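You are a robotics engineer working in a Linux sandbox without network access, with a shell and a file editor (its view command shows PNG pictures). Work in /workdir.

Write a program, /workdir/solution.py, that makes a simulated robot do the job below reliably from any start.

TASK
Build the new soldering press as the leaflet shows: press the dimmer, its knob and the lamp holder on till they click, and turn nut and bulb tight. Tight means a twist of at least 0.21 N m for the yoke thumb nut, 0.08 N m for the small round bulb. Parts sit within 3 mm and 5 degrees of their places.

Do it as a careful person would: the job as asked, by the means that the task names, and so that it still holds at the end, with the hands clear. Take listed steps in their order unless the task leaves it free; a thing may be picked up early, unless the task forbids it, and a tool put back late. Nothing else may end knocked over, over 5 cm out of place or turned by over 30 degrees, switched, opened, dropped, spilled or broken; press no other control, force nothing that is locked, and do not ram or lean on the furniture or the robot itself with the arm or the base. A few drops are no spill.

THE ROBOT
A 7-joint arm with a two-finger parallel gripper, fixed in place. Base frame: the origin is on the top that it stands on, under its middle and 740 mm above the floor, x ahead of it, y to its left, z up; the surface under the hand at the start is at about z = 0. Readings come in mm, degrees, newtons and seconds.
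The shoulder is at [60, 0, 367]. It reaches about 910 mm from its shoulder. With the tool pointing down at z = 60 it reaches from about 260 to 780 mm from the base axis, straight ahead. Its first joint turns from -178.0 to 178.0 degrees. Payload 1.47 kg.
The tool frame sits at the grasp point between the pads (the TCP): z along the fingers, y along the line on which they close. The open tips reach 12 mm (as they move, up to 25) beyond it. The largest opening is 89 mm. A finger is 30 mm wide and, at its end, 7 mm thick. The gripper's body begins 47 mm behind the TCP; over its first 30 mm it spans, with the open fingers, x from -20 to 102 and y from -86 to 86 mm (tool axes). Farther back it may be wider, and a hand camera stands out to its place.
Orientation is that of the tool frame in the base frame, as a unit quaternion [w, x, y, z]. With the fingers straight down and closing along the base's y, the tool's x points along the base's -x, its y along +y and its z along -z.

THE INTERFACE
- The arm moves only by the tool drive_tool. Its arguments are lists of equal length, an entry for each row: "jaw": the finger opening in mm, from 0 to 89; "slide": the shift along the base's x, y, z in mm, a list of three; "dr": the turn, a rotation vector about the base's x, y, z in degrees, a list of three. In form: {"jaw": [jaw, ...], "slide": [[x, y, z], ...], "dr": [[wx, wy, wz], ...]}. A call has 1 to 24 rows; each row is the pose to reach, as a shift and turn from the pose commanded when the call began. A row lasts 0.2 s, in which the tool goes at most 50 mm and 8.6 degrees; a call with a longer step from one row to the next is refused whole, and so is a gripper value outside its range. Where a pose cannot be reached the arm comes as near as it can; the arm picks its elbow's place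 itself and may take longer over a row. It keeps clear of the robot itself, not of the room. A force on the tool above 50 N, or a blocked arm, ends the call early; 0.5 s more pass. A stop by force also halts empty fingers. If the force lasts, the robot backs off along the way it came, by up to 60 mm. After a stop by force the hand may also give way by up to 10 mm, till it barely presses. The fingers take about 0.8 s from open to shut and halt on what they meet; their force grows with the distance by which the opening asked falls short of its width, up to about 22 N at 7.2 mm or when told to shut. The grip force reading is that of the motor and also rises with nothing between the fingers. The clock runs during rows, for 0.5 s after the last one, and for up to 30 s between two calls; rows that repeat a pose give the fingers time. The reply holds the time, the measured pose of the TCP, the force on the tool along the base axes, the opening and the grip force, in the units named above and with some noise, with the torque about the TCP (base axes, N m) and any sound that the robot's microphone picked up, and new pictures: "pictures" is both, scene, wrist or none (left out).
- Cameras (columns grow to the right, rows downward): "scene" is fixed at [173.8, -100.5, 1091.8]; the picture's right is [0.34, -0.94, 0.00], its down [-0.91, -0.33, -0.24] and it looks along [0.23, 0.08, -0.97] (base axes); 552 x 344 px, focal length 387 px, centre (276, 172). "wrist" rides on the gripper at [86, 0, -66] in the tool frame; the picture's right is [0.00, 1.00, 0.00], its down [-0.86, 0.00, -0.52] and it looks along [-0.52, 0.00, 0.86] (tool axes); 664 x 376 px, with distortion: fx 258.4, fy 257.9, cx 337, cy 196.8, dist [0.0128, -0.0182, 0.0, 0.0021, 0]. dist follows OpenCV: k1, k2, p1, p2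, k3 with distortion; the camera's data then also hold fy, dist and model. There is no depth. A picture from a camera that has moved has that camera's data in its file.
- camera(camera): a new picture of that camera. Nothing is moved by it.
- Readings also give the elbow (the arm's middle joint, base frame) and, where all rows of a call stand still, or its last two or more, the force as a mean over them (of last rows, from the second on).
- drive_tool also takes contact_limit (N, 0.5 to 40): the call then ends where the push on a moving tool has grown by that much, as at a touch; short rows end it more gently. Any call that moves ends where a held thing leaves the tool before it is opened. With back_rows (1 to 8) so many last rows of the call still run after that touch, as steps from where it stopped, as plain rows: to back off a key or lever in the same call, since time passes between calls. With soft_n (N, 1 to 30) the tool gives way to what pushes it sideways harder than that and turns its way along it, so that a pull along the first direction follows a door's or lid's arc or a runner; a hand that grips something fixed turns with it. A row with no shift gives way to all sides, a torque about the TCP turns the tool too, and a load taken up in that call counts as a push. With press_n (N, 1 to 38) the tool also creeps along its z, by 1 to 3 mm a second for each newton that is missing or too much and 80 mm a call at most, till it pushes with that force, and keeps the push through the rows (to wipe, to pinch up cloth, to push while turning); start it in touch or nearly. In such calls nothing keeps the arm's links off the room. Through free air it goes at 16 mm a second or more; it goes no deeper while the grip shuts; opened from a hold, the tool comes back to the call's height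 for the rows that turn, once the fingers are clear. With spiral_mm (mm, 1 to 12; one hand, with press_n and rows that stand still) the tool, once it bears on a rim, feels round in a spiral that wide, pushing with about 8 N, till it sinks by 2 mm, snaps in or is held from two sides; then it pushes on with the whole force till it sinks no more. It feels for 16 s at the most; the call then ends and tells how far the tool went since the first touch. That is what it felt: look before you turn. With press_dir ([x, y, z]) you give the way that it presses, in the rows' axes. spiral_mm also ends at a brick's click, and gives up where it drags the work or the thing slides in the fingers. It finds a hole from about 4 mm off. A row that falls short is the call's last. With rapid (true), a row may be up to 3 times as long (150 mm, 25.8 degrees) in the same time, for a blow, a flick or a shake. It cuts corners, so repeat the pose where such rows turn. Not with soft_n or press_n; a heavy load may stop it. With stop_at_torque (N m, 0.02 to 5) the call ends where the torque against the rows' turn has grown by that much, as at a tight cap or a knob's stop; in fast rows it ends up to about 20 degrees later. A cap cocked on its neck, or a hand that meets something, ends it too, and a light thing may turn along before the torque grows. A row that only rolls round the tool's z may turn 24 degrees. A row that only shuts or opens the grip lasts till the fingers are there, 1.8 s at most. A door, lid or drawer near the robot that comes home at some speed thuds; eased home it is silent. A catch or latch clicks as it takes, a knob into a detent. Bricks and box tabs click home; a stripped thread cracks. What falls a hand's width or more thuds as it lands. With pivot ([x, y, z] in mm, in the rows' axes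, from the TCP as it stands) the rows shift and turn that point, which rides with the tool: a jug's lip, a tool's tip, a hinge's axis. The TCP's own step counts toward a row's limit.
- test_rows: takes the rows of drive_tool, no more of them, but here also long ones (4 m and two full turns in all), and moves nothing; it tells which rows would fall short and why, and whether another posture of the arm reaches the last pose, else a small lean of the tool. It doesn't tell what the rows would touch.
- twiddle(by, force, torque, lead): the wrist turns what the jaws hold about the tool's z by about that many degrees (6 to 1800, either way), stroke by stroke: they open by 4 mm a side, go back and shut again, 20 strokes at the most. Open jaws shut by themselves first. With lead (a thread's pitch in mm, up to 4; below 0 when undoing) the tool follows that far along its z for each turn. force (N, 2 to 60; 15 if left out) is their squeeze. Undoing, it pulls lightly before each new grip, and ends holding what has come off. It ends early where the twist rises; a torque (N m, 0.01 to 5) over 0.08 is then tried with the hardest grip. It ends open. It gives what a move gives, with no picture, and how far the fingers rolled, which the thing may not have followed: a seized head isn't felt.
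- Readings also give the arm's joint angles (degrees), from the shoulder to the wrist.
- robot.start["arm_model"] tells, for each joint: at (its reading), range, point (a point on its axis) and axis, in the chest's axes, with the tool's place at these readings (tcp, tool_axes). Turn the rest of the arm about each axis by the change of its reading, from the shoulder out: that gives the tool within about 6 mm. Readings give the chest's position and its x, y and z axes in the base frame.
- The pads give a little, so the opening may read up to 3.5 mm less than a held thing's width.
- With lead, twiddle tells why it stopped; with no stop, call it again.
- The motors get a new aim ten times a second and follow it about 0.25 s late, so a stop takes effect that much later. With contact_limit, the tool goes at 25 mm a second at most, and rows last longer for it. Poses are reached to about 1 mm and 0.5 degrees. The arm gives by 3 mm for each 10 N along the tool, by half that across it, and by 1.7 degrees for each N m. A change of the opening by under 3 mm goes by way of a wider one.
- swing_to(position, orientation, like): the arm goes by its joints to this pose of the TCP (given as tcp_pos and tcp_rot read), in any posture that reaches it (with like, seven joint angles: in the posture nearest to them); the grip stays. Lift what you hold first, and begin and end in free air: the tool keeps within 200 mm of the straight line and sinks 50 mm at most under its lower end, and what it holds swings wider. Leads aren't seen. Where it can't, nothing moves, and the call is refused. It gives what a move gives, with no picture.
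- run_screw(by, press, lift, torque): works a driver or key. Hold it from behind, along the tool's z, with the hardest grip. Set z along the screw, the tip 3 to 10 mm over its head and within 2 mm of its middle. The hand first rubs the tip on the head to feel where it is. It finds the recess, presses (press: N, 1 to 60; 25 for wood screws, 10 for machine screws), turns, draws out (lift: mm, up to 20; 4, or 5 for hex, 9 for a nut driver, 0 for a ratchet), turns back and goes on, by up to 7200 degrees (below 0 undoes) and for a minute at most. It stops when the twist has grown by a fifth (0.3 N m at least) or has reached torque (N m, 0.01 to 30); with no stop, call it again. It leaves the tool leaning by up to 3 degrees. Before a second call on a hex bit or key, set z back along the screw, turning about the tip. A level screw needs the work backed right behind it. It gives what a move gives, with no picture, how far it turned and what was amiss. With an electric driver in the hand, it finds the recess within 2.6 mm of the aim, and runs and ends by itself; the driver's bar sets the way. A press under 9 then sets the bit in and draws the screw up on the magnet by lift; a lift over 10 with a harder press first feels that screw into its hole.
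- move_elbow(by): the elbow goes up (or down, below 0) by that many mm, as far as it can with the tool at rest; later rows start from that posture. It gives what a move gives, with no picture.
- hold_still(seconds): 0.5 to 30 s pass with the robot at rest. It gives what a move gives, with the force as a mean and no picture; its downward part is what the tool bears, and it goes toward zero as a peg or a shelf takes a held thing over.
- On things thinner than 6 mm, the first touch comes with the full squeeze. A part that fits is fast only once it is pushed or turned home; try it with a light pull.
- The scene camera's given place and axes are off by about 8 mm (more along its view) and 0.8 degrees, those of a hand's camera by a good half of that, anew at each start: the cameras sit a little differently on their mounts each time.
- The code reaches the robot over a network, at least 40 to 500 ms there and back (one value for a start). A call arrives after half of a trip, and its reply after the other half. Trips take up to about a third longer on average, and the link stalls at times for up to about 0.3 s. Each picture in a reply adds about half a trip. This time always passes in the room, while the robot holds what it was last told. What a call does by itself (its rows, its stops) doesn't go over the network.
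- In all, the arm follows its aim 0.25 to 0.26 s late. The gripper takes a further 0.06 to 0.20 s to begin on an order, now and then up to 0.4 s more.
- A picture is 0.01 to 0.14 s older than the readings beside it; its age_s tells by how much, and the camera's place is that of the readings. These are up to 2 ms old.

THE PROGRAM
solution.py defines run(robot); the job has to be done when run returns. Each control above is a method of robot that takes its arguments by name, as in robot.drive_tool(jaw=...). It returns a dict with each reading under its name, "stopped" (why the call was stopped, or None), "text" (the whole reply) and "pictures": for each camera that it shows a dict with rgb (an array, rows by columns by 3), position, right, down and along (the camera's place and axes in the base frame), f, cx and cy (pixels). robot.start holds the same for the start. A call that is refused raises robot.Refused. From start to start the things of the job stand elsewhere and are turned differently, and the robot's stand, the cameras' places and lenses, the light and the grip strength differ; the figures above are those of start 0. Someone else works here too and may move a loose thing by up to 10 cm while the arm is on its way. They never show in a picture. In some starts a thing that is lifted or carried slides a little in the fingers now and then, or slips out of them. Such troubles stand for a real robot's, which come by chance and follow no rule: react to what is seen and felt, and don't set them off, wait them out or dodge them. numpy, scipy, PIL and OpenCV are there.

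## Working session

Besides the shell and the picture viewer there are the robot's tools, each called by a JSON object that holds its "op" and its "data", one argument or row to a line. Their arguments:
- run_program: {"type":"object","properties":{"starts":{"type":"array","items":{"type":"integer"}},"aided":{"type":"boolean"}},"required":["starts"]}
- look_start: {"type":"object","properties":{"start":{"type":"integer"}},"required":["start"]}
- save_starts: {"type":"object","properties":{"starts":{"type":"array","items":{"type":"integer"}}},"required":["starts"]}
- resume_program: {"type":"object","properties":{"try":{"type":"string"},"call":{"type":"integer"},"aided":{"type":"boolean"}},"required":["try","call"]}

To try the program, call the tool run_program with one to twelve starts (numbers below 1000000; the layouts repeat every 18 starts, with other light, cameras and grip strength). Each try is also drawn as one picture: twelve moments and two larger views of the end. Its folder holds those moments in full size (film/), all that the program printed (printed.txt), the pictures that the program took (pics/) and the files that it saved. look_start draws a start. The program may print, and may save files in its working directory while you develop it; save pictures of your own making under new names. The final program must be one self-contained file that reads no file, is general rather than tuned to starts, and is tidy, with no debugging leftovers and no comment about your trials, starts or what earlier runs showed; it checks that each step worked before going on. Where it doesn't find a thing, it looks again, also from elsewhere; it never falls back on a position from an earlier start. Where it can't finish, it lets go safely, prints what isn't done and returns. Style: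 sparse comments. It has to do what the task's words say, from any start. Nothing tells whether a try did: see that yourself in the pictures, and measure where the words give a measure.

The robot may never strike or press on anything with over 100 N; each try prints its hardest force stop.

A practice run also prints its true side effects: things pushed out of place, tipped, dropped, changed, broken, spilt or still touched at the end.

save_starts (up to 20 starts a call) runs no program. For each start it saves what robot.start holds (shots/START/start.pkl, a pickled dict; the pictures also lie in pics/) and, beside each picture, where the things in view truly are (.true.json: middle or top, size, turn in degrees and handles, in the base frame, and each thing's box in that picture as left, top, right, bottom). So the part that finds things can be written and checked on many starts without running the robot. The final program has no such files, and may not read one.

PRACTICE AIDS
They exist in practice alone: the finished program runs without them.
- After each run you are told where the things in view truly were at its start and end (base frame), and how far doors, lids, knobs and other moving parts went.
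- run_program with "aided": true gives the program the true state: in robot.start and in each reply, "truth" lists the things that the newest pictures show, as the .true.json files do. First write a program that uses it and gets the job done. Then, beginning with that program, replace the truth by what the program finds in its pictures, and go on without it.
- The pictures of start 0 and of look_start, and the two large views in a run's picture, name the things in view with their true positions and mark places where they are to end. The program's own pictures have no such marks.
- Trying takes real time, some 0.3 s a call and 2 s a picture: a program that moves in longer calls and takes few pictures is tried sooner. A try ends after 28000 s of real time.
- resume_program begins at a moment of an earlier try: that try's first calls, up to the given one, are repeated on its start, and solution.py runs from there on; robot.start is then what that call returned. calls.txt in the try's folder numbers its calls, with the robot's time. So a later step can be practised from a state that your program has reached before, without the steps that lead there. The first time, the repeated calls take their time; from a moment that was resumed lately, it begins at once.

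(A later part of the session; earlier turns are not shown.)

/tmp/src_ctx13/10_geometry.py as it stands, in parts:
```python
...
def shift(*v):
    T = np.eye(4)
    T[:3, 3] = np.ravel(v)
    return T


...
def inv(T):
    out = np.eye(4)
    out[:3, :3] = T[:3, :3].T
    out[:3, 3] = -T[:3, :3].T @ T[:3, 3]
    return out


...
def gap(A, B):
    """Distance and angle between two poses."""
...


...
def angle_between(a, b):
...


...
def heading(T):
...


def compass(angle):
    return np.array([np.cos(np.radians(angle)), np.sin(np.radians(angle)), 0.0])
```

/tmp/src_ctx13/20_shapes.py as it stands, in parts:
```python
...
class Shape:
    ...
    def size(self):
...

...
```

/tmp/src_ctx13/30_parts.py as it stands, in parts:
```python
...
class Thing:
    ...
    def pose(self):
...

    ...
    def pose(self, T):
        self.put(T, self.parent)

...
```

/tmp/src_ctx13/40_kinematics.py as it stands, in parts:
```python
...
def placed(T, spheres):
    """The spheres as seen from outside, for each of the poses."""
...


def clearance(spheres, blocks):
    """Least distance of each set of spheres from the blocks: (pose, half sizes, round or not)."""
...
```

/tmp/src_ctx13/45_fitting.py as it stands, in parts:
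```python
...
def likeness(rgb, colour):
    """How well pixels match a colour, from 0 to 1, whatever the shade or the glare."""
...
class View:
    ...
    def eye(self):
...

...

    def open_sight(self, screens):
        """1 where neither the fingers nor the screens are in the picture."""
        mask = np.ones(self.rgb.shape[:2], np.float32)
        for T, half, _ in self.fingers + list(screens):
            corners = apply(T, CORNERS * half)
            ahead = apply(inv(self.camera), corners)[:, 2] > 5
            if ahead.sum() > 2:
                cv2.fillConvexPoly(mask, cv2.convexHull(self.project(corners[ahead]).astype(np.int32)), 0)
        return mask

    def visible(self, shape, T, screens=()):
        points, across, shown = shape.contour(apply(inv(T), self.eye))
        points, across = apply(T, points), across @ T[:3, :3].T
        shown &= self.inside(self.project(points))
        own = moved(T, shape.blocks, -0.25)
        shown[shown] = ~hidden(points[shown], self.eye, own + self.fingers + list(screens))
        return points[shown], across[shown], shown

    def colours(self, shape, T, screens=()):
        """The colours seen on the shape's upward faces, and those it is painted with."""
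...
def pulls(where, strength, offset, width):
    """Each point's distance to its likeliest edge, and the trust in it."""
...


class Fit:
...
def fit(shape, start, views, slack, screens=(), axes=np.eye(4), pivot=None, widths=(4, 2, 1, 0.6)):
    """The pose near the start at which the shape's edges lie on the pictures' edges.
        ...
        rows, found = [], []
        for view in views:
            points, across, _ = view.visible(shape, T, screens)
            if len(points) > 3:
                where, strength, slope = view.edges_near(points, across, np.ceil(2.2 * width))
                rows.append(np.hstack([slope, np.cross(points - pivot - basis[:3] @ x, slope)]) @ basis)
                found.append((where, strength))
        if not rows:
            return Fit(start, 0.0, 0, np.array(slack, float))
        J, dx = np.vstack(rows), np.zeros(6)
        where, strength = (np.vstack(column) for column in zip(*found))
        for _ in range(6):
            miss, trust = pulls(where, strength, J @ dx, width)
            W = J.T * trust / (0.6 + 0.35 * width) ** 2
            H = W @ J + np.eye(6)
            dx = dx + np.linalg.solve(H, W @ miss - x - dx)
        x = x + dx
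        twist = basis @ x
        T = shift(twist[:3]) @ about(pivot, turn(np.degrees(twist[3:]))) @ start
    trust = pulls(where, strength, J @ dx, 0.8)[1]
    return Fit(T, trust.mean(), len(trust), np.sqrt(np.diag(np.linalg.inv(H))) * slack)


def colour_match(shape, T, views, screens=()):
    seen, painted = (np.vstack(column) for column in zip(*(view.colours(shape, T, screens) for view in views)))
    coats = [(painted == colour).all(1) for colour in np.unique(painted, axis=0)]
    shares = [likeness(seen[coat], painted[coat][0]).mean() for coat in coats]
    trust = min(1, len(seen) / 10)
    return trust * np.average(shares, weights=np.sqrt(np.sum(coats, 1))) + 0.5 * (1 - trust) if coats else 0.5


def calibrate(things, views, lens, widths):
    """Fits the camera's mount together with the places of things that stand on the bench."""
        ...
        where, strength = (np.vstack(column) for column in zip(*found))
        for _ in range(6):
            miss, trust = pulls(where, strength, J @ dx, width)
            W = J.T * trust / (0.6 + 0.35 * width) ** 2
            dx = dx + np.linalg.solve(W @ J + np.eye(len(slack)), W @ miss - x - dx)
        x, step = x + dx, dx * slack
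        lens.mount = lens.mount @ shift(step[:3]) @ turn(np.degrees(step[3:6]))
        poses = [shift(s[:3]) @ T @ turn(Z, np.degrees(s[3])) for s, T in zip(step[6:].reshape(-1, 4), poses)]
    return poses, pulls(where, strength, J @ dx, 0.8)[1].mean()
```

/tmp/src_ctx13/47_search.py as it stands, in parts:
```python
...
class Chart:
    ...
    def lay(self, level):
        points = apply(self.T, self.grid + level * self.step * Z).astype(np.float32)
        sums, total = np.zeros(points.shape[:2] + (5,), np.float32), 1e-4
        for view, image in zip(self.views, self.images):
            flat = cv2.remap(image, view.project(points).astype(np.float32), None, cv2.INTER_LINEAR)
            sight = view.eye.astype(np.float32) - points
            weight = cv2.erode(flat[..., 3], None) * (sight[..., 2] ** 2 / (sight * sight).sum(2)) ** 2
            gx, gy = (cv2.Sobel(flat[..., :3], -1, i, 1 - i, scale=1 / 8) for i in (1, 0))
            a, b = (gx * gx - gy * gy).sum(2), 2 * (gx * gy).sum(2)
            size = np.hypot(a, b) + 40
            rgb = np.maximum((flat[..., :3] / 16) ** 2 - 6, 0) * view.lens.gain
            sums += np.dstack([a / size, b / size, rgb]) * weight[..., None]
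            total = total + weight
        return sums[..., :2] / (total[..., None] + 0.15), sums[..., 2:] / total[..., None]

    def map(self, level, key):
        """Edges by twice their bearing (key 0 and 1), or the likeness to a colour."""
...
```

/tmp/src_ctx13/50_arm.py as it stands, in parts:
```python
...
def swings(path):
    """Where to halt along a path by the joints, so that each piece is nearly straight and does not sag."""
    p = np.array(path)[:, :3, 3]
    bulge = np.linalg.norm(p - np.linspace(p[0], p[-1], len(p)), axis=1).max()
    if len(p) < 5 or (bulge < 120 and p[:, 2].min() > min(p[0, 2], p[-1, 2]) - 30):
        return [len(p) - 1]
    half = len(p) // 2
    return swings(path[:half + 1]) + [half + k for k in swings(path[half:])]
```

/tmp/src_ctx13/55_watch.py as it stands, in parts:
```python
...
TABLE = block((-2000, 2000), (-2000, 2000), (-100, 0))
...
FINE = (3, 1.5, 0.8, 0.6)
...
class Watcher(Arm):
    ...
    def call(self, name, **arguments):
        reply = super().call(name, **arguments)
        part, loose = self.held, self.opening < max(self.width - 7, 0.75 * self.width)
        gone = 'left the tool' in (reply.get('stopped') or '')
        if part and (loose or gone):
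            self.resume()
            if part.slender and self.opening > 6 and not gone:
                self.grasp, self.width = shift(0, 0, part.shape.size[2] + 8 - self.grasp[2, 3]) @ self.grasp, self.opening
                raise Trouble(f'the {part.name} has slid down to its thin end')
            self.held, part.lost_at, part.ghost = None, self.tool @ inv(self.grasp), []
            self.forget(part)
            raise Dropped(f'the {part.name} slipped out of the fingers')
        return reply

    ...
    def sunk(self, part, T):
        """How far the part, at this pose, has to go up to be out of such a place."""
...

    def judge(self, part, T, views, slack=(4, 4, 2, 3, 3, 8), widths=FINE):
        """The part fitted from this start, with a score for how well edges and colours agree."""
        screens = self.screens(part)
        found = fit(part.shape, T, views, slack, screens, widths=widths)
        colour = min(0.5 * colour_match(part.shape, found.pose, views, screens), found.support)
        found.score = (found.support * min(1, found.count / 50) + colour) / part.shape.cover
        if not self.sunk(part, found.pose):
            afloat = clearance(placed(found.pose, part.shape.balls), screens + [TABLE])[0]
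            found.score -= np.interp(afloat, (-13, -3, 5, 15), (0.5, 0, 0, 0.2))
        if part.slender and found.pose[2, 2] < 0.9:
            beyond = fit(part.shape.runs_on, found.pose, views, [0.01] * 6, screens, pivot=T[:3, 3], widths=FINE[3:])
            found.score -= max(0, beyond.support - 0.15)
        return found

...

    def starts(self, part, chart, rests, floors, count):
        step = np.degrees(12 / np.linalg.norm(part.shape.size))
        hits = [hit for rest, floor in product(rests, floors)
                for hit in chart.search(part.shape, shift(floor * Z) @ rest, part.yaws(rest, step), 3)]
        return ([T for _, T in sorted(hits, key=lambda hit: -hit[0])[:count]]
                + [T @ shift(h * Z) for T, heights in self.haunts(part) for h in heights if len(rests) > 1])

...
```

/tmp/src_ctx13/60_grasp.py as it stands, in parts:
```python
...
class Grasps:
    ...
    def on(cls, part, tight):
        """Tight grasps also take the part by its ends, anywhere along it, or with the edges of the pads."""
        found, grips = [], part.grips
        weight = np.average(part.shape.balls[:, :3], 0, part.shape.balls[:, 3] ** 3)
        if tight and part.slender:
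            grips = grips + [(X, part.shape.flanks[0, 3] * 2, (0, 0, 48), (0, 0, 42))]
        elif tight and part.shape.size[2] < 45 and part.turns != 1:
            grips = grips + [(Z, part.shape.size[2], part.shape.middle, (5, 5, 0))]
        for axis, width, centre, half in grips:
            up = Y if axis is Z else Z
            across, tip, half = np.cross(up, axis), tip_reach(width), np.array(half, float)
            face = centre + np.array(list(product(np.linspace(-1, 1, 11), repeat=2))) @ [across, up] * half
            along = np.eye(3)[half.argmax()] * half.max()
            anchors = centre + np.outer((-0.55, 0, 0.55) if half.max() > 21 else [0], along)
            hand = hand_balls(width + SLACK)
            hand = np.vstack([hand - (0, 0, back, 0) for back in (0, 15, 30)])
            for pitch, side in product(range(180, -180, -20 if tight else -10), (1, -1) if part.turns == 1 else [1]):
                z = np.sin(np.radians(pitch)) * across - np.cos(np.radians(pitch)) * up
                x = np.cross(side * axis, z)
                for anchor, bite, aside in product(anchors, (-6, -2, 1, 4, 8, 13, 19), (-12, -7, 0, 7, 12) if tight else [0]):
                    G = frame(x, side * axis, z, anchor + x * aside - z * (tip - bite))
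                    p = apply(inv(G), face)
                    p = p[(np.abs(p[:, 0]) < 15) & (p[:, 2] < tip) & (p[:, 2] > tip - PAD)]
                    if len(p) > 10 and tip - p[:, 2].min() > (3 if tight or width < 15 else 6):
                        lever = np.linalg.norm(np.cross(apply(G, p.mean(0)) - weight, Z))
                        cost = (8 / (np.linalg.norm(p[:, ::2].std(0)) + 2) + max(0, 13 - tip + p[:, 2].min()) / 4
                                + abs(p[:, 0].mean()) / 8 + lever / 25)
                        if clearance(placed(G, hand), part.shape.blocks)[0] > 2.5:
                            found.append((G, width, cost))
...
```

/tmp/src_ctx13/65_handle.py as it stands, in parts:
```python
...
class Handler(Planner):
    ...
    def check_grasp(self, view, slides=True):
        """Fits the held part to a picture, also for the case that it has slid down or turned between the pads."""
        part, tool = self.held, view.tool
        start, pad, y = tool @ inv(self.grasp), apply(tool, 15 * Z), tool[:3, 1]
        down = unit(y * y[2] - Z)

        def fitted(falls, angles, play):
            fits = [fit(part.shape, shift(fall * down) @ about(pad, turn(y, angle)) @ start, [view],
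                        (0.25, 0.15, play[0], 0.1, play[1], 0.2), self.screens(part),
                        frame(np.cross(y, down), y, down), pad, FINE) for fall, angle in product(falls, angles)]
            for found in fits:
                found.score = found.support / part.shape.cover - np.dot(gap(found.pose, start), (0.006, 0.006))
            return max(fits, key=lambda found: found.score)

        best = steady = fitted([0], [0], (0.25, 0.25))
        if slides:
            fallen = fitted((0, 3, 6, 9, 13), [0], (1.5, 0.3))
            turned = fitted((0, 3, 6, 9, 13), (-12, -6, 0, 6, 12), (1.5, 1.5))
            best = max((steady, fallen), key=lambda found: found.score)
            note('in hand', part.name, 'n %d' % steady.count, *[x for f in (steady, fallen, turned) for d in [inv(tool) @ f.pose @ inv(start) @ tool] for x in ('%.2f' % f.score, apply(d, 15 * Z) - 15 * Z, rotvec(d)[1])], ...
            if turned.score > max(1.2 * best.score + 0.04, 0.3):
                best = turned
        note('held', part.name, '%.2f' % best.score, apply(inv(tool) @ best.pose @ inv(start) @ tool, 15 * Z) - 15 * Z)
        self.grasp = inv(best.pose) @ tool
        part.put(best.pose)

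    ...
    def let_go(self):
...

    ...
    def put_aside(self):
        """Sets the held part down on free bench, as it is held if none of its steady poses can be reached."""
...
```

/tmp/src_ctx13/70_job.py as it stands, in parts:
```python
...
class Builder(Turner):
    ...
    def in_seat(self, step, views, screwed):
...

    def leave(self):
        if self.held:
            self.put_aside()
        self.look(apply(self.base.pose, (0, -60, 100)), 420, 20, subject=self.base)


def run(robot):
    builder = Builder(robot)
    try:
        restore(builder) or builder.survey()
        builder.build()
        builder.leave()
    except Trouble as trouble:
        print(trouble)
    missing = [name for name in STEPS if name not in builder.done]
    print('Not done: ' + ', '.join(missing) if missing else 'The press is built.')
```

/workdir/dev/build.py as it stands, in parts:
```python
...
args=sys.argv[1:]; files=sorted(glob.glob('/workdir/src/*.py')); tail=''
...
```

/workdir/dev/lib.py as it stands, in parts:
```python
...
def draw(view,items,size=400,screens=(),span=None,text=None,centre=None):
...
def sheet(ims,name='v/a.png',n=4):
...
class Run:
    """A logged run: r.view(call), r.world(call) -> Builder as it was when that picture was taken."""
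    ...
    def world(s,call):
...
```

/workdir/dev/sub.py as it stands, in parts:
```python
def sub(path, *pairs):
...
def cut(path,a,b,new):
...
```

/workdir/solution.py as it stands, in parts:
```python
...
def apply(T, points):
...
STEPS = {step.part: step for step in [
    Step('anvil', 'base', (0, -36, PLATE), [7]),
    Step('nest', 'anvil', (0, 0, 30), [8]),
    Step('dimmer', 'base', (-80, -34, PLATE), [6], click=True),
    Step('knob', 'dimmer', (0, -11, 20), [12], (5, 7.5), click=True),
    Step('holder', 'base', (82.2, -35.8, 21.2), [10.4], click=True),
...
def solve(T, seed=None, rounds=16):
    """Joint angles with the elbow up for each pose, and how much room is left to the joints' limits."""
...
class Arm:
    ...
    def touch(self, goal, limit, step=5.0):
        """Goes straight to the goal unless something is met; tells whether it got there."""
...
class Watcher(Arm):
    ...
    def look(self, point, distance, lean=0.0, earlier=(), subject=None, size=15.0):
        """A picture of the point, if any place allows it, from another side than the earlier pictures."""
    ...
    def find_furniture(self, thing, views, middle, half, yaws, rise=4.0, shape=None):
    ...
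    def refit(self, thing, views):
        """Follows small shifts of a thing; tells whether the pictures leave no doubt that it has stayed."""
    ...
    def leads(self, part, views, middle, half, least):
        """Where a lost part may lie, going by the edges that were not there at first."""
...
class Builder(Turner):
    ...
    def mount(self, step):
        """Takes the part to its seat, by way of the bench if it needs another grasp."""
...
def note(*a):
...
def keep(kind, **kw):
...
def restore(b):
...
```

```bash
cd /workdir && cat > /tmp/e.py <<'E'
exec(open('/workdir/dev/sub.py').read())
cut('src/55_watch.py','    def judge(self','    def starts(self','''    def flaw(self, part, T, views, screens):
        """What speaks against a pose: it is afloat or inside something, or its edges run on past its ends."""
        flaw = 0.0
        if not self.sunk(part, T):
            afloat = clearance(placed(T, part.shape.balls), screens + [TABLE])[0]
            flaw += np.interp(afloat, (-13, -3, 5, 15), (0.5, 0, 0, 0.2))
        if part.slender and T[2, 2] < 0.9:
            beyond = fit(part.shape.runs_on, T, views, [0.01] * 6, screens, pivot=T[:3, 3], widths=FINE[3:])
            flaw += max(0, beyond.support - 0.15)
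        return flaw

    def judge(self, part, T, views, slack=(4, 4, 2, 3, 3, 8), widths=FINE):
        """The part fitted from this start, with a score for how well edges and colours agree."""
        screens = self.screens(part)
        found = fit(part.shape, T, views, slack, screens, widths=widths)
        colour = min(0.5 * colour_match(part.shape, found.pose, views, screens), found.support)
        found.flaw = self.flaw(part, found.pose, views, screens)
        found.score = (found.support * min(1, found.count / 50) + colour) / part.shape.cover - found.flaw
        return found

    def way_up(self, part, found, views, lead=2):
        """This fit, or that of the part flipped over if clearly more edges bear that out."""
        def evidence(f):
            return (f.support - f.flaw - 0.25) * f.count + lead * (f is found) + 5 * (f.pose[2, 2] > 0.9)

        return max([found] + [self.judge(part, found.pose @ flip, views) for flip in part.flips], key=evidence)

''')
sub('src/50_arm.py',('bulge < 120','bulge < 60'))
sub('src/55_watch.py',('''                self.grasp, self.width = shift(0, 0, part.shape.size[2] + 8 - self.grasp[2, 3]) @ self.grasp, self.opening
''','''                self.grasp = shift(0, 0, part.shape.size[2] + 8 - self.grasp[2, 3]) @ self.grasp
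                self.width = self.opening
'''))
sub('src/60_grasp.py',('''                for anchor, bite, aside in product(anchors, (-6, -2, 1, 4, 8, 13, 19), (-12, -7, 0, 7, 12) if tight else [0]):
''','''                for anchor, bite, aside in product(anchors, (-6, -2, 1, 4, 8, 13, 19), asides):
'''),('''        found, grips = [], part.grips
''','''        found, grips, asides = [], part.grips, (-12, -7, 0, 7, 12) if tight else [0]
'''))
E
python /tmp/e.py
cat > /tmp/t.py <<'E'
exec(open('/workdir/dev/lib.py').read())
import re
def old_way(self, part, found, views, lead=2):
    ev=lambda f:(f.support - 0.25) * f.count + lead * (f is found) + 5 * (f.pose[2, 2] > 0.9)
    return max([found] + [self.judge(part, found.pose @ flip, views) for flip in part.flips], key=ev)
ims=[]
for d in sorted(glob.glob('/workdir/runs/03[3478]_*')):
    n,s=map(int,re.findall(r'(\d+)_start(\d+)',d)[0])
    if not os.path.exists(d+'/notes.txt'): continue
    L=[re.match(r'(\d+)/\d+s (close|ends) ([a-z ]+?) (\d) score.*\[(\S+) ',l) for l in open(d+'/notes.txt')]
    L=[m for m in L if m]
    if not any(m[2]=='ends' for m in L): continue
    r=Run(n,s)
    for j,m in enumerate(L):
        if m[2]!='ends': continue
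        c,name,k=int(m[1]),m[3],int(m[4])
        calls=sorted(x for x in r.views if x<=c)[-k:]; V=[r.views[x] for x in calls]
        res=[]
        for way in (old_way,Builder.way_up):
            b=r.world(calls[0]); part=b.parts[name]
            if part.local is None: break
            fits = [b.judge(part, shift(6 * d_) @ part.pose, V[:2]) for d_ in (0 * X, X, -X, Y, -Y)]
            best = way(b,part, max(fits, key=lambda f: f.score), V[:2]); part.pose=best.pose; z1=best.pose[2,2]
            fits = [b.judge(part, part.pose @ shift(d_ * Z), V) for d_ in (0, -5, 5, -10, 10)]
            best = way(b,part, max(fits, key=lambda f: f.support), V); res.append((best,z1))
        if len(res)<2: continue
        diff=angle_between(res[0][0].pose[:3,2],res[1][0].pose[:3,2])
        print(n,s,c,name,'old %.2f z %.1f %.1f new %.2f z %.1f %.1f flaw %.2f'%(res[0][0].score,res[0][1],res[0][0].pose[2,2],res[1][0].score,res[1][1],res[1][0].pose[2,2],res[1][0].flaw),'DIFF' if diff>10 else '',flush=True)
        if diff>10:
            for v in V[-2:]:
                for (f,_),t in zip(res,('old','new')): ims.append(draw(v,[(part.shape,f.pose)],300,span=130,text='%d %d %s'%(s,v.call,t)))
sheet(ims)
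E
timeout 550 python /tmp/t.py
```

```text
34 47 324 holder old 0.90 z -0.0 -0.0 new 0.90 z -0.0 -0.0 flaw 0.00 
34 47 872 right spring old 0.83 z 0.0 0.0 new 0.83 z 0.0 0.0 flaw 0.00 
34 47 917 right spring old 0.82 z -0.0 -0.0 new 0.82 z -0.0 -0.0 flaw 0.00 
34 47 1335 iron old 0.73 z -0.2 -0.2 new 0.73 z -0.2 -0.2 flaw 0.00 
34 48 235 bulb old 0.99 z 0.2 0.2 new 0.99 z 0.2 0.2 flaw 0.00 
34 48 289 bulb old 0.90 z 0.2 0.2 new 0.90 z 0.2 0.2 flaw 0.00 
34 48 543 right rod old 0.64 z -0.1 -0.0 new 0.64 z -0.1 -0.0 flaw 0.00 
34 48 584 right rod old 0.84 z 0.0 0.0 new 0.84 z 0.0 0.0 flaw 0.00 
34 48 701 right spacer old 0.90 z -0.0 -0.0 new 0.90 z -0.0 -0.0 flaw 0.00 
34 48 858 right spring old 0.95 z -0.0 -0.0 new 0.95 z -0.0 -0.0 flaw 0.00 
34 50 196 holder old 0.93 z 0.0 0.0 new 0.93 z 0.0 0.0 flaw 0.00 
34 50 250 holder old 0.85 z 0.0 0.0 new 0.85 z 0.0 0.0 flaw 0.00 
34 50 856 right spring old 0.88 z -0.0 -0.0 new 0.88 z -0.0 -0.0 flaw 0.00 
34 51 124 nest old 0.71 z 0.0 0.0 new 0.71 z 0.0 0.0 flaw 0.00 
34 51 154 nest old 0.81 z 0.0 0.0 new 0.81 z 0.0 0.0 flaw 0.00 
34 51 754 right rod old 0.45 z -0.0 0.1 new 0.68 z 0.0 0.0 flaw 0.23 DIFF
34 51 792 right rod old 0.41 z -0.0 -0.0 new 0.41 z -0.0 -0.0 flaw 0.52 
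34 52 578 left rod old 0.79 z -0.3 -0.3 new 0.78 z 0.3 -0.3 flaw 0.00 
34 52 1081 nut old 0.66 z -1.0 -1.0 new 0.66 z -1.0 -1.0 flaw 0.00 
34 52 1136 nut old 0.76 z -1.0 -1.0 new 0.76 z -1.0 -1.0 flaw 0.00 
34 52 1166 nut old 0.82 z -1.0 -1.0 new 0.82 z -1.0 -1.0 flaw 0.00 
34 52 1195 nut old 0.79 z -1.0 -1.0 new 0.79 z -1.0 -1.0 flaw 0.00 
34 52 1224 nut old 0.76 z -1.0 -1.0 new 0.76 z -1.0 -1.0 flaw 0.00 
34 52 1256 nut old 0.80 z -1.0 -1.0 new 0.80 z -1.0 -1.0 flaw 0.00 
34 52 1340 guard old 0.64 z 0.4 0.4 new 0.64 z 0.4 0.4 flaw 0.00 
34 52 1389 guard old 0.65 z 0.4 0.4 new 0.65 z 0.4 0.4 flaw 0.00 
34 52 1444 guard old 0.60 z 0.4 0.4 new 0.60 z 0.4 0.4 flaw 0.00 
34 53 253 holder old 0.97 z 0.0 -0.0 new 0.97 z 0.0 -0.0 flaw 0.00 
34 53 984 nut old 0.28 z -0.0 0.0 new 0.28 z -0.0 0.0 flaw 0.00 
34 53 1017 guard old 0.61 z 0.0 -0.0 new 0.61 z 0.0 -0.0 flaw 0.00 
38 101 87 anvil old 0.85 z -1.0 -0.0 new 0.85 z 0.0 -0.0 flaw 0.00 
38 101 119 anvil old 0.70 z -1.0 -1.0 new 0.90 z 0.0 -0.0 flaw 0.00 DIFF
38 101 175 anvil old 0.60 z -1.0 -1.0 new 0.76 z 1.0 -0.0 flaw 0.00 DIFF
38 101 213 anvil old 1.11 z -1.0 -1.0 new 1.11 z -1.0 -1.0 flaw 0.00 
38 101 250 anvil old 0.96 z -0.0 0.0 new 0.96 z -0.0 0.0 flaw 0.00 
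38 101 409 holder old 0.85 z -0.0 -0.0 new 0.85 z -0.0 -0.0 flaw 0.00 
38 107 776 guard old 0.58 z -0.0 -0.0 new 0.58 z -0.0 -0.0 flaw 0.00 
38 110 223 holder old 1.02 z -0.0 -0.0 new 1.02 z -0.0 -0.0 flaw 0.00 
38 110 257 holder old 0.94 z 0.0 0.0 new 0.94 z 0.0 0.0 flaw 0.00 
38 111 224 holder old 0.96 z -0.0 -0.0 new 0.96 z -0.0 -0.0 flaw 0.00 
38 114 222 holder old 0.74 z 0.0 -0.0 new 0.74 z 0.0 -0.0 flaw 0.00 
38 114 259 holder old 0.91 z -0.0 -0.0 new 0.91 z -0.0 -0.0 flaw 0.00 
38 114 305 bulb old 0.99 z 0.2 0.2 new 0.99 z 0.2 0.2 flaw 0.00 
```

```bash
cd /workdir && cat > /tmp/e.py <<'E'
exec(open('/workdir/dev/sub.py').read())
cut('src/55_watch.py','    def flaw(self','    def way_up(self','''    def judge(self, part, T, views, slack=(4, 4, 2, 3, 3, 8), widths=FINE):
        """The part fitted from this start, with a score for how well edges and colours agree.

        Its flaw, which is taken off the score, is being afloat or inside something.
        """
        screens = self.screens(part)
        found = fit(part.shape, T, views, slack, screens, widths=widths)
        colour = min(0.5 * colour_match(part.shape, found.pose, views, screens), found.support)
        afloat = clearance(placed(found.pose, part.shape.balls), screens + [TABLE])[0]
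        found.flaw = 0 if self.sunk(part, found.pose) else np.interp(afloat, (-13, -3, 5, 15), (0.5, 0, 0, 0.2))
        found.score = (found.support * min(1, found.count / 50) + colour) / part.shape.cover - found.flaw
        if part.slender and found.pose[2, 2] < 0.9:
            beyond = fit(part.shape.runs_on, found.pose, views, [0.01] * 6, screens, pivot=T[:3, 3], widths=FINE[3:])
            found.score -= max(0, beyond.support - 0.15)
        return found

''')
E
python /tmp/e.py; sed -i 's/03\[3478\]/03[48]/' /tmp/t.py; timeout 550 python /tmp/t.py | grep -i "rod\|anvil\|DIFF"; cat src/20_shapes.py
```

```text
34 48 543 right rod old 0.64 z -0.1 -0.0 new 0.64 z -0.1 -0.0 flaw 0.00 
34 48 584 right rod old 0.84 z 0.0 0.0 new 0.84 z 0.0 0.0 flaw 0.00 
34 51 754 right rod old 0.45 z -0.0 0.1 new 0.06 z -0.0 -0.0 flaw 0.31 DIFF
34 51 792 right rod old 0.41 z -0.0 -0.0 new 0.41 z -0.0 -0.0 flaw 0.34 
34 52 578 left rod old 0.79 z -0.3 -0.3 new 0.78 z 0.3 -0.3 flaw 0.00 
38 101 87 anvil old 0.85 z -1.0 -0.0 new 0.85 z 0.0 -0.0 flaw 0.00 
38 101 119 anvil old 0.70 z -1.0 -1.0 new 0.90 z 0.0 -0.0 flaw 0.00 DIFF
38 101 175 anvil old 0.60 z -1.0 -1.0 new 0.76 z 1.0 -0.0 flaw 0.00 DIFF
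38 101 213 anvil old 1.11 z -1.0 -1.0 new 1.11 z -1.0 -1.0 flaw 0.00 
38 101 250 anvil old 0.96 z -0.0 0.0 new 0.96 z -0.0 0.0 flaw 0.00 
# ---------------------------------------------------------------- shapes

CORNERS = np.array([(x, y, z) for x in (-1, 1) for y in (-1, 1) for z in (-1, 1)])


def block(x, y, z):
    low, high = np.array([x, y, z], float).T
    return shift((low + high) / 2), (high - low) / 2, False


def post(r, z, x=0.0, y=0.0):
    return shift(x, y, sum(z) / 2), np.array([r, r, (z[1] - z[0]) / 2]), True


def moved(T, blocks, grow=0.0):
    return [(T @ B, half + grow, is_round) for B, half, is_round in blocks]


class Shape:
    """Edges and outlines to look for in pictures, and the blocks that make up the body."""

    def __init__(self, pitch=2.5, cover=1.0):
        self.pitch = pitch
        self.cover = cover  # the share of its outline that an open coil fills
        self.creases = np.zeros((0, 12))  # point, direction, normals of the two faces
        self.flanks = np.zeros((0, 6))  # axis x, y, height, radius, normal's radial and axial part
        self.domes = []
        self.blocks = []
        self.holes = []
        self.coats = {}

    def steps(self, length, least=1):
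        n = max(least, int(length / self.pitch + 0.37))
        return (np.arange(n)[:, None] + 0.5) / n

    def crease(self, *columns):
        self.creases = np.vstack([self.creases, np.hstack(np.broadcast_arrays(*columns))])

    def edge(self, a, b, one, other):
        a, b = np.array(a, float), np.array(b, float)
        self.crease(a + self.steps(np.linalg.norm(b - a)) * (b - a), unit(b - a), one, other)

    def ring(self, r, z, x=0.0, y=0.0, one=(0, 1), other=(0, 1)):
        a = 2 * np.pi * self.steps(2 * np.pi * r, 12)
        out = np.cos(a) * X + np.sin(a) * Y
        self.crease(r * out + (x, y, z), np.cross(Z, out), one[0] * out + one[1] * Z, other[0] * out + other[1] * Z)
        return self

    def bore(self, r, z, x=0.0, y=0.0, ends=(0, 1)):
        self.holes.append(post(r, z, x, y))
        for end in ends:
            self.ring(r, z[end], x, y, (0, 2 * end - 1), (0, 2 * end - 1))
        return self

    def paint(self, colour):
        """Gives this colour to the blocks that have none yet."""
        for i in range(len(self.blocks)):
            self.coats.setdefault(i, colour)
        return self

    @cached_property
    def bounds(self):
        points = np.vstack([self.creases[:, :3]] + [apply(T, CORNERS * half) for T, half, _ in self.blocks])
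        return np.array([points.min(0), points.max(0)])

    @property
    def middle(self):
        return self.bounds.mean(0)

    @property
    def size(self):
        return self.bounds[1] - self.bounds[0]

    @cached_property
    def runs_on(self):
        """The outline of a shaft beyond both ends: a strip on the bench has edges there too, a part has none."""
        r, top = self.flanks[0, 3], self.bounds[1, 2]
        return Shape(3).lathe([(r, -45), (r, -5)], rims=[]).lathe([(r, top + 5), (r, top + 45)], rims=[])

    @cached_property
    def balls(self):
        """Spheres that roughly fill the body."""
        found = []
        for T, half, is_round in self.blocks:
            r = half[0] if is_round and half[2] > half[0] else min(half.min(), 8)
            axes = [np.linspace(r - h, h - r, int(np.ceil(2 * (h - r) / max(r, 6))) + 1) for h in half]
            p = np.stack(np.meshgrid(*axes), -1).reshape(-1, 3)
            if is_round:
                p[:, :2] *= np.minimum(1, (half[0] - r) / (np.hypot(p[:, :1], p[:, 1:2]) + 1e-9))
            found.append(np.column_stack([apply(T, p), np.full(len(p), r)]))
        return np.vstack(found)

    @cached_property
    def spots(self):
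        """Points on the painted faces: place, normal, colour."""
        rng, found = np.random.default_rng(0), [np.zeros((0, 9))]
        for i, colour in self.coats.items():
            T, half, is_round = self.blocks[i]
            areas = np.array([half[1] * half[2], half[0] * half[2], half[0] * half[1]])
            n = int(8 * areas.sum() / self.pitch ** 2 / 3) + 1
            normal = np.eye(3)[rng.choice(3, n, p=areas / areas.sum())] * rng.choice((-1, 1), (n, 1))
            p = np.where(normal, normal * half, rng.uniform(-1, 1, (n, 3)) * np.maximum(half - 1.5, 0))
            if is_round:
                out, side = unit(rng.normal(size=(n, 3)) * (1, 1, 0)), normal[:, 2:] == 0
                p = out * np.where(side, half[0], (half[0] - 1.5) * np.sqrt(rng.random((n, 1)))) + p * Z
                normal = np.where(side, out, normal)
            p = apply(T, p)
            others = self.blocks[:i] + self.blocks[i + 1:] + self.holes
            free = clearance(np.column_stack([p + normal, np.zeros(n)])[:, None], others) > 0.9
            found.append(np.hstack([p, normal @ T[:3, :3].T, np.tile(colour, (n, 1))])[free])
        return np.vstack(found)

    def prism(self, corners, z, foot=True):
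        corners = np.column_stack([corners, np.zeros(len(corners))])
        sides = unit(np.cross(np.roll(corners, -1, 0) - corners, Z))
        for i, a in enumerate(corners):
            b = corners[(i + 1) % len(corners)]
            self.edge(a + z[1] * Z, b + z[1] * Z, sides[i], Z)
            if foot:
                self.edge(a + z[0] * Z, b + z[0] * Z, sides[i], -Z)
                self.edge(a + z[0] * Z, a + z[1] * Z, sides[i], sides[i - 1])
        return self

    def box(self, x, y, z, foot=True):
        self.blocks.append(block(x, y, z))
        return self.prism([(x[0], y[0]), (x[1], y[0]), (x[1], y[1]), (x[0], y[1])], z, foot)

    def tee(self, half_bar, half_depth, half_stem, stem_end, height):
        a, b, c = half_bar, half_depth, half_stem
        side = np.sign(stem_end)
        corners = side * np.array([(-a, -b), (a, -b), (a, b), (c, b), (c, abs(stem_end)), (-c, abs(stem_end)),
                                   (-c, b), (-a, b)])
        self.blocks += [block((-a, a), (-b, b), (0, height)), block((-c, c), sorted((0, stem_end)), (0, height))]
        return self.prism(corners, (0, height))

    def lathe(self, profile, x=0.0, y=0.0, rims=None):
        """A round body from (radius, height) pairs, bottom to top. Its sharp bends, or those named, are edges."""
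        p = np.array([(0, profile[0][1])] + list(profile) + [(0, profile[-1][1])], float)
        along = np.diff(p, axis=0)
        normal = unit(along[:, ::-1] * (1, -1))
        for i in range(len(along)):
            if (i and normal[i] @ normal[i - 1] < 0.8) if rims is None else i in rims:
                self.ring(p[i, 0], p[i, 1], x, y, normal[i - 1], normal[i])
            if along[i, 1] > 0:
                spots = p[i] + self.steps(np.linalg.norm(along[i])) * along[i]
                self.flanks = np.vstack([self.flanks] + [(x, y, z, r, *normal[i]) for r, z in spots])
                self.blocks.append(post(min(p[i:i + 2, 0]), p[i:i + 2, 1], x, y))
        return self

    def dome(self, r, z, lowest):
        self.domes.append((r, z, lowest))
        self.blocks += [post(0.8 * r, (z - 0.6 * r, z + 0.6 * r)), post(0.98 * r, (z - 0.2 * r, z + 0.2 * r))]
        return self

    def add(self, other, T):
        creases = np.hstack([apply(T, other.creases[:, :3])] +
                            [other.creases[:, k:k + 3] @ T[:3, :3].T for k in (3, 6, 9)])
        self.creases = np.vstack([self.creases, creases])
        self.flanks = np.vstack([self.flanks, np.hstack([apply(T, other.flanks[:, :3]), other.flanks[:, 3:]])])
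        self.blocks += moved(T, other.blocks)
        return self

    def contour(self, eye):
        """Points on the edges, the directions across them, and which face the eye."""
        c = self.creases
        sight = unit(eye - c[:, :3])
        facing = np.column_stack([(c[:, 6:9] * sight).sum(1), (c[:, 9:] * sight).sum(1)])
        points, across = [c[:, :3]], [unit(np.cross(c[:, 3:6], sight))]
        shown = [(facing.max(1) > 0.08) & (np.abs((c[:, 3:6] * sight).sum(1)) < 0.95)]
        f = self.flanks
        d = eye - f[:, :3]
        cos = (f[:, 3] - f[:, 5] * d[:, 2] / f[:, 4]) / np.maximum(np.hypot(d[:, 0], d[:, 1]), 1e-6)
        for side in (-1, 1):
            a = (np.arctan2(d[:, 1], d[:, 0]) + side * np.arccos(np.clip(cos, -1, 1)))[:, None]
            out = np.cos(a) * X + np.sin(a) * Y
            points.append(f[:, :3] + f[:, 3:4] * out)
            across.append(f[:, 4:5] * out + f[:, 5:] * Z)
            shown.append((np.abs(cos) < 0.95) & (np.abs(unit(d)[:, 2]) < 0.975))
        for r, z, lowest in self.domes:
            d = eye - z * Z
            lean = r / np.linalg.norm(d)
            a = 2 * np.pi * self.steps(2 * np.pi * r)
            out = apply(swing_onto(Z, d), np.sqrt(1 - lean ** 2) * (np.cos(a) * X + np.sin(a) * Y) + lean * Z)
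            points.append(z * Z + r * out)
            across.append(out)
            shown.append(points[-1][:, 2] > lowest)
        return np.vstack(points), np.vstack(across), np.concatenate(shown)


def hidden(points, eye, blocks):
    """Which points have a block between them and the eye."""
    if not blocks or not len(points):
        return np.zeros(len(points), bool)
    T, half, is_round = (np.array(column) for column in zip(*blocks))
    middle = points.mean(0)
    sight = unit(eye - middle)
    offset = T[:, :3, 3] - middle
    off_line = np.linalg.norm(offset - np.maximum(offset @ sight, 0)[:, None] * sight, axis=1)
    near = off_line < np.linalg.norm(half, axis=1) + np.linalg.norm(points - middle, axis=1).max()
    T, half, is_round = T[near], half[near][:, None], is_round[near]
    p = (points - T[:, None, :3, 3]) @ T[:, :3, :3]
    d = (eye - T[:, None, :3, 3]) @ T[:, :3, :3] - p + 1e-7
    a, b = (-half - p) / d, (half - p) / d
    enter, leave = np.minimum(a, b).max(2), np.maximum(a, b).min(2)
    p, d, r = p[is_round, :, :2], d[is_round, :, :2], half[is_round, :, 0]
    dd, pd = (d * d).sum(2), (p * d).sum(2)
    root = np.sqrt(np.maximum(pd * pd - dd * ((p * p).sum(2) - r * r), 0))
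    enter[is_round] = np.maximum(enter[is_round], (-pd - root) / dd)
    leave[is_round] = np.minimum(leave[is_round], (-pd + root) / dd)
    return (np.maximum(enter, 0) + 1e-4 < np.minimum(leave, 1)).any(0)
```

```bash
cd /workdir && cat > /tmp/e.py <<'E'
exec(open('/workdir/dev/sub.py').read())
sub('src/65_handle.py',('''            if turned.score > max(1.2 * best.score + 0.04, 0.3):
                best = turned''','''            if turned.score > max(1.2 * best.score + 0.04, 0.8 * part.least):
                best = turned'''),("int(turned.score > max(1.2 * best.score + 0.04, 0.3))","int(turned.score > max(1.2 * best.score + 0.04, 0.8 * part.least))"))
sub('src/45_fitting.py',('''    seen, painted = (np.vstack(column) for column in zip(*(view.colours(shape, T, screens) for view in views)))
''','''    seen, painted = np.hstack([np.zeros((2, 0, 3))] + [view.colours(shape, T, screens) for view in views])
'''))
sub('src/47_search.py',('''        sums, total = np.zeros(points.shape[:2] + (5,), np.float32), 1e-4
''','''        sums, total = np.zeros(points.shape[:2] + (5,), np.float32), np.full(points.shape[:2], 1e-4, np.float32)
'''))
cut('src/70_job.py','    def leave(self)','def run(','''    def leave(self):
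        """Ends with an empty hand, clear of the work. A part that cannot be put aside is set down on the spot."""
        for _ in range(3):
            if self.held:
                with suppress(Trouble):
                    self.put_aside()
        if self.held:
            self.touch(shift(-self.aim[2, 3] * Z) @ self.aim, 3)
            self.let_go()
        self.look(apply(self.base.pose, (0, -60, 100)), 420, 20, subject=self.base)


''')
E
python /tmp/e.py; cat > /tmp/t2.py <<'E'
exec(open('/workdir/dev/lib.py').read())
r=Run(38,101); b=r.world(41); p=b.parts['anvil']; V=[r.views[c] for c in sorted(r.views) if 33<c<=41]
def old(shape, T, views, screens=()):
    seen, painted = (np.vstack(column) for column in zip(*(view.colours(shape, T, screens) for view in views)))
    coats = [(painted == colour).all(1) for colour in np.unique(painted, axis=0)]
    shares = [likeness(seen[coat], painted[coat][0]).mean() for coat in coats]
    trust = min(1, len(seen) / 10)
    return trust * np.average(shares, weights=np.sqrt(np.sum(coats, 1))) + 0.5 * (1 - trust) if coats else 0.5
for n in ('anvil','dimmer','holder','left spring','iron'):
    q=b.parts[n]; print(n,old(q.shape,q.pose,b.first_views),colour_match(q.shape,q.pose,b.first_views))
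f=b.judge(p,p.pose,[]); print(f.score,f.count, b.way_up(p,f,[]).score)
print(list(b.leads(p,[],p.middle,180,.5)))
print(b.find_furniture(b.rack,[],(250,60),(250,300),range(0,360,30)), b.refit(b.base,[]), b.in_seat(STEPS['anvil'],[],True))
E
python /tmp/t2.py; python dev/build.py final; awk 'length>120{print FILENAME": "FNR}' solution.py; grep -n "note\|keep(\|checkpoint\|restore" solution.py
python - <<'E'
import ast,re
src=open('/workdir/solution.py').read(); tree=ast.parse(src)
names=re.findall(r'[A-Za-z_]\w*',src)
from collections import Counter
c=Counter(names)
for n in ast.walk(tree):
    if isinstance(n,(ast.FunctionDef,ast.ClassDef)) and c[n.name]<2: print('unused def',n.name)
    if isinstance(n,ast.Attribute) and isinstance(n.ctx,ast.Store):
        loads=[m for m in ast.walk(tree) if isinstance(m,ast.Attribute) and m.attr==n.attr and isinstance(m.ctx,ast.Load)]
        if not loads: print('attr never read',n.attr,n.lineno)
for f in ast.walk(tree):
    if isinstance(f,ast.FunctionDef):
        st={m.id for m in ast.walk(f) if isinstance(m,ast.Name) and isinstance(m.ctx,ast.Store)}|{a.arg for a in f.args.args}
        ld={m.id for m in ast.walk(f) if isinstance(m,ast.Name) and isinstance(m.ctx,ast.Load)}
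        for v in st-ld-{'_','self'}: print('unused var',f.name,v)
for n in tree.body:
    if isinstance(n,ast.Assign):
        for m in ast.walk(n):
            if isinstance(m,ast.Name) and isinstance(m.ctx,ast.Store) and c[m.id]<2: print('unused const',m.id)
E
```

```text
anvil 0.5169774889945984 0.5169774889945984
dimmer 0.7690369251292652 0.7690369251292652
holder 0.6648701193142882 0.6648701193142882
left spring 0.45967838168144226 0.45967838168144226
iron 0.5 0.5
0.0 0 0.0
[]
False True False
2277 lines
unused def heading
unused def on_plane
attr never read spread 795
```

```bash
cd /workdir && grep -n "visible(\|calibrate(\|spread\|heading\|on_plane" src/*.py dev/wrap.py dev/lib.py dev/inject.py | cut -c1-170; cat dev/wrap.py | head -70
```

```text
src/10_geometry.py:85:def heading(T):
src/45_fitting.py:75:    def on_plane(self, pixels, height):
src/45_fitting.py:90:    def visible(self, shape, T, screens=()):
src/45_fitting.py:137:    def __init__(self, pose, support, count, spread):
src/45_fitting.py:138:        self.pose, self.support, self.count, self.spread = pose, support, count, spread
src/45_fitting.py:152:            points, across, _ = view.visible(shape, T, screens)
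src/45_fitting.py:181:def calibrate(things, views, lens, widths):
src/45_fitting.py:191:                points, across, _ = view.visible(shape, T, others)
src/55_watch.py:148:    def calibrate(self, views, widths):
src/55_watch.py:150:        poses, _ = calibrate([(thing.shape, thing.pose) for thing in known], views, self.lens, widths)
src/55_watch.py:177:            self.calibrate(views, (8, 6, 4, 3, 2, 1))
src/55_watch.py:186:        self.calibrate(views, (2, 1))
src/55_watch.py:192:        self.calibrate(views + close, (3, 2, 1, 0.7, 0.7))
src/68_mount.py:40:            points, across, _ = view.visible(rod.shape, rod.pose)
dev/lib.py:21:    P=[view.visible(s,T,screens)[0] for s,T in items]; U=view.project(np.vstack(P))
dev/lib.py:32:        for u in view.project(view.visible(s,T)[0]): cv2.circle(im,tuple(int(((a+.5)*k-.5)*8) for a in u),5,(0,255,255),-1,cv2.LINE_AA,3)


# ---- dev logging
import pickle as _pickle, time as _time, traceback as _tb, os as _os
np.set_printoptions(precision=1, suppress=True, linewidth=250)
_L = None
_marks = []
RESUME = None
def note(*a):
    def f(x):
        if isinstance(x, (float, np.floating)): return '%.1f' % x
        if isinstance(x, tuple): return '(' + ' '.join(f(y) for y in x) + ')'
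        if isinstance(x, np.ndarray): return '[' + ' '.join('%.1f' % y for y in x.ravel()) + ']'
        return str(x)
    print('%d/%.0fs' % (len(_L.log) - 1, _L.t), *[f(x) for x in a])
def keep(kind, **kw):
    _marks.append(dict(kind=kind, call=len(_L.log) - 1, **kw))
def _state(b):
    return dict(pairs=list(b.lens.pairs[:40]), drift=b.lens.drift, mount=b.lens.mount, gain=b.lens.gain, zones=b.zones, aim=b.aim, jaw=b.jaw, done=set(b.done), width=b.width, snaps=b.snaps, pops=b.pops, lost={n: p.lost_at for n, p in b.parts.items()},
                held=b.held and b.held.name, grasp=b.grasp,
                things={n: (t.parent and t.parent.name, t.local) for n, t in b.things.items()})
class _Guard(BaseException): pass
STEP_LIMIT, RUN_LIMIT = 700, 3600
_t0 = [None, None]
def checkpoint(b, name):
    if _t0[1] != name: _t0[:] = _L.t, name
    note('=====', name); keep('state', name=name, state=_state(b)); _dump()
def _dump():
    _pickle.dump(_marks, open('marks.pkl', 'wb'))
def restore(b):
    global _B
    _B = b
    if RESUME is None: return False
    s = _pickle.loads(RESUME)
    b.lens.mount, b.lens.gain, b.zones, b.aim, b.jaw, b.done, b.width, b.grasp = (s[k] for k in ('mount', 'gain', 'zones', 'aim', 'jaw', 'done', 'width', 'grasp'))
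    b.lens.pairs, b.lens.drift = s['pairs'], s['drift']
    b.held = b.things.get(s['held']); b.done = set(b.done); b.snaps, b.pops = s['snaps'], s['pops']
    for n, p in s.get('lost', {}).items(): b.parts[n].lost_at = p
    for n, (p, T) in s['things'].items(): b.things[n].parent, b.things[n].local = b.things.get(p), T
    return True
class _Logger:
    def __init__(s, robot):
        s._r = robot; s.Refused = robot.Refused; s.start = robot.start; s.log = [('start', {}, s._slim(robot.start))]; s.t = s.t0 = robot.start.get('t', 0)
    def _slim(s, r):
        r = dict(r)
        if r.get('pictures'):
            r['pictures'] = {k: dict(p, rgb=cv2.imencode('.png', p['rgb'])[1]) for k, p in r['pictures'].items()}
        return r
    def __getattr__(s, name):
        def f(**kw):
            if _t0[0] is not None and (s.t - _t0[0] > STEP_LIMIT or s.t - s.t0 > RUN_LIMIT): raise _Guard('TIME GUARD')
            try: r = getattr(s._r, name)(**kw)
            except s.Refused as e:
                s.log.append((name, kw, str(e))); raise
            s.t = r.get('t', s.t)
            s.log.append((name, kw, s._slim(r)))
            if r.get('heard'): note('HEARD', r['heard'], 'in', name)
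            if r.get('stopped') and 'changed by as much' not in r['stopped']: note('STOP', r['stopped'][:90])
            if name == 'camera': keep('picture', state=_state(_B))
            return r
        return f
_run = run
def run(robot):
    global _L
    L = _L = _Logger(robot); t = _time.time(); c = _time.process_time()
    import sys, io
    out, sys.stdout = sys.stdout, open('notes.txt', 'w', buffering=1)
    try: _run(L)
    except (Exception, _Guard): print(_tb.format_exc())
    finally:
```

```bash
cd /workdir && cat > /tmp/e.py <<'E'
exec(open('/workdir/dev/sub.py').read())
cut('src/10_geometry.py','def heading(T)','def compass','')
cut('src/45_fitting.py','    def on_plane','    def open_sight','')
sub('src/45_fitting.py',
('''    def __init__(self, pose, support, count, spread):
        self.pose, self.support, self.count, self.spread = pose, support, count, spread
''','''    """support: how well the pictures bear out the pose, from 0 to 1, over count edge points."""

    def __init__(self, pose, support, count):
        self.pose, self.support, self.count = pose, support, count
        self.score = self.flaw = 0.0
'''),
('return Fit(start, 0.0, 0, np.array(slack, float))','return Fit(start, 0.0, 0)'),
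('return Fit(T, trust.mean(), len(trust), np.sqrt(np.diag(np.linalg.inv(H))) * slack)','return Fit(T, trust.mean(), len(trust))'),
('''            H = W @ J + np.eye(6)
            dx = dx + np.linalg.solve(H, W @ miss - x - dx)''','''            dx = dx + np.linalg.solve(W @ J + np.eye(6), W @ miss - x - dx)'''),
('return points[shown], across[shown], shown','return points[shown], across[shown]'),
('points, across, _ = view.visible(shape, T, screens)','points, across = view.visible(shape, T, screens)'),
('points, across, _ = view.visible(shape, T, others)','points, across = view.visible(shape, T, others)'),
('return poses, pulls(where, strength, J @ dx, 0.8)[1].mean()','return poses'))
sub('src/55_watch.py',('poses, _ = calibrate(','poses = calibrate('))
sub('src/68_mount.py',('points, across, _ = view','points, across = view'))
E
python /tmp/e.py; python /tmp/t2.py; python dev/build.py final; cat > /tmp/t3.py <<'E'
exec(open('/workdir/dev/lib.py').read())
r=Run(38,101); b=r.world(33); V=b.first_views or [v for c,v in r.views.items() if 0<c<=33]
m=b.lens.mount.copy(); B=b.base.pose.copy(); b.calibrate(V,(2,1,.7)); print(gap(m,b.lens.mount),gap(B,b.base.pose))
E
python /tmp/t3.py; grep -n "#" solution.py | grep -v "^[0-9]*:# ----"
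```

```text
anvil 0.5169774889945984 0.5169774889945984
dimmer 0.7690369251292652 0.7690369251292652
holder 0.6648701193142882 0.6648701193142882
left spring 0.45967838168144226 0.45967838168144226
iron 0.5 0.5
0.0 0 0.0
[]
False True False
2270 lines
(np.float64(0.0039356451954945665), np.float64(0.0002257874163036578)) (np.float64(0.2930859564653412), np.float64(0.02098232064255517))
112:        self.cover = cover  # the share of its outline that an open coil fills
113:        self.creases = np.zeros((0, 12))  # point, direction, normals of the two faces
114:        self.flanks = np.zeros((0, 6))  # axis x, y, height, radius, normal's radial and axial part
983:        self.snaps = self.pops = 0  # snap joints heard to take and to come off
1149:BENCH = (50, 40, 0)  # the middle of the work place, seen from the base
```

```bash
cd /workdir && python dev/build.py final && python -c "import ast;ast.parse(open('solution.py').read())" && awk 'length>120{print FILENAME": "FNR}' solution.py; grep -c "note(\|keep(\|checkpoint\|restore(\|pickle\|open(" solution.py; grep -n "bulge <\|0.8 \* part.least\|f.flaw" solution.py; tail -32 solution.py; ls runs | tail -2; cp solution.py /tmp/final_039.py
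```

```text
2270 lines
0
789:        self.score = self.flaw = 0.0
1139:    if len(p) < 5 or (bulge < 60 and p[:, 2].min() > min(p[0, 2], p[-1, 2]) - 30):
1395:            return (f.support - f.flaw - 0.25) * f.count + lead * (f is found) + 5 * (f.pose[2, 2] > 0.9)
1779:            if turned.score > max(1.2 * best.score + 0.04, 0.8 * part.least):
                if len(self.done) == len(STEPS):
                    self.review()
            except Trouble as trouble:
                print(f'{step.part}: {trouble}')
                setbacks[step.part] += 1
                if setbacks[step.part] > 5:
                    return
                with suppress(Trouble):
                    self.recover(self.parts[step.part], trouble)

    def leave(self):
        """Ends with an empty hand, clear of the work. A part that cannot be put aside is set down on the spot."""
        for _ in range(3):
            if self.held:
                with suppress(Trouble):
                    self.put_aside()
        if self.held:
            self.touch(shift(-self.aim[2, 3] * Z) @ self.aim, 3)
            self.let_go()
        self.look(apply(self.base.pose, (0, -60, 100)), 420, 20, subject=self.base)


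def run(robot):
    builder = Builder(robot)
    try:
        builder.survey()
        builder.build()
        builder.leave()
    except Trouble as trouble:
        print(trouble)
    missing = [name for name in STEPS if name not in builder.done]
    print('Not done: ' + ', '.join(missing) if missing else 'The press is built.')
038_start114
038_start115
```

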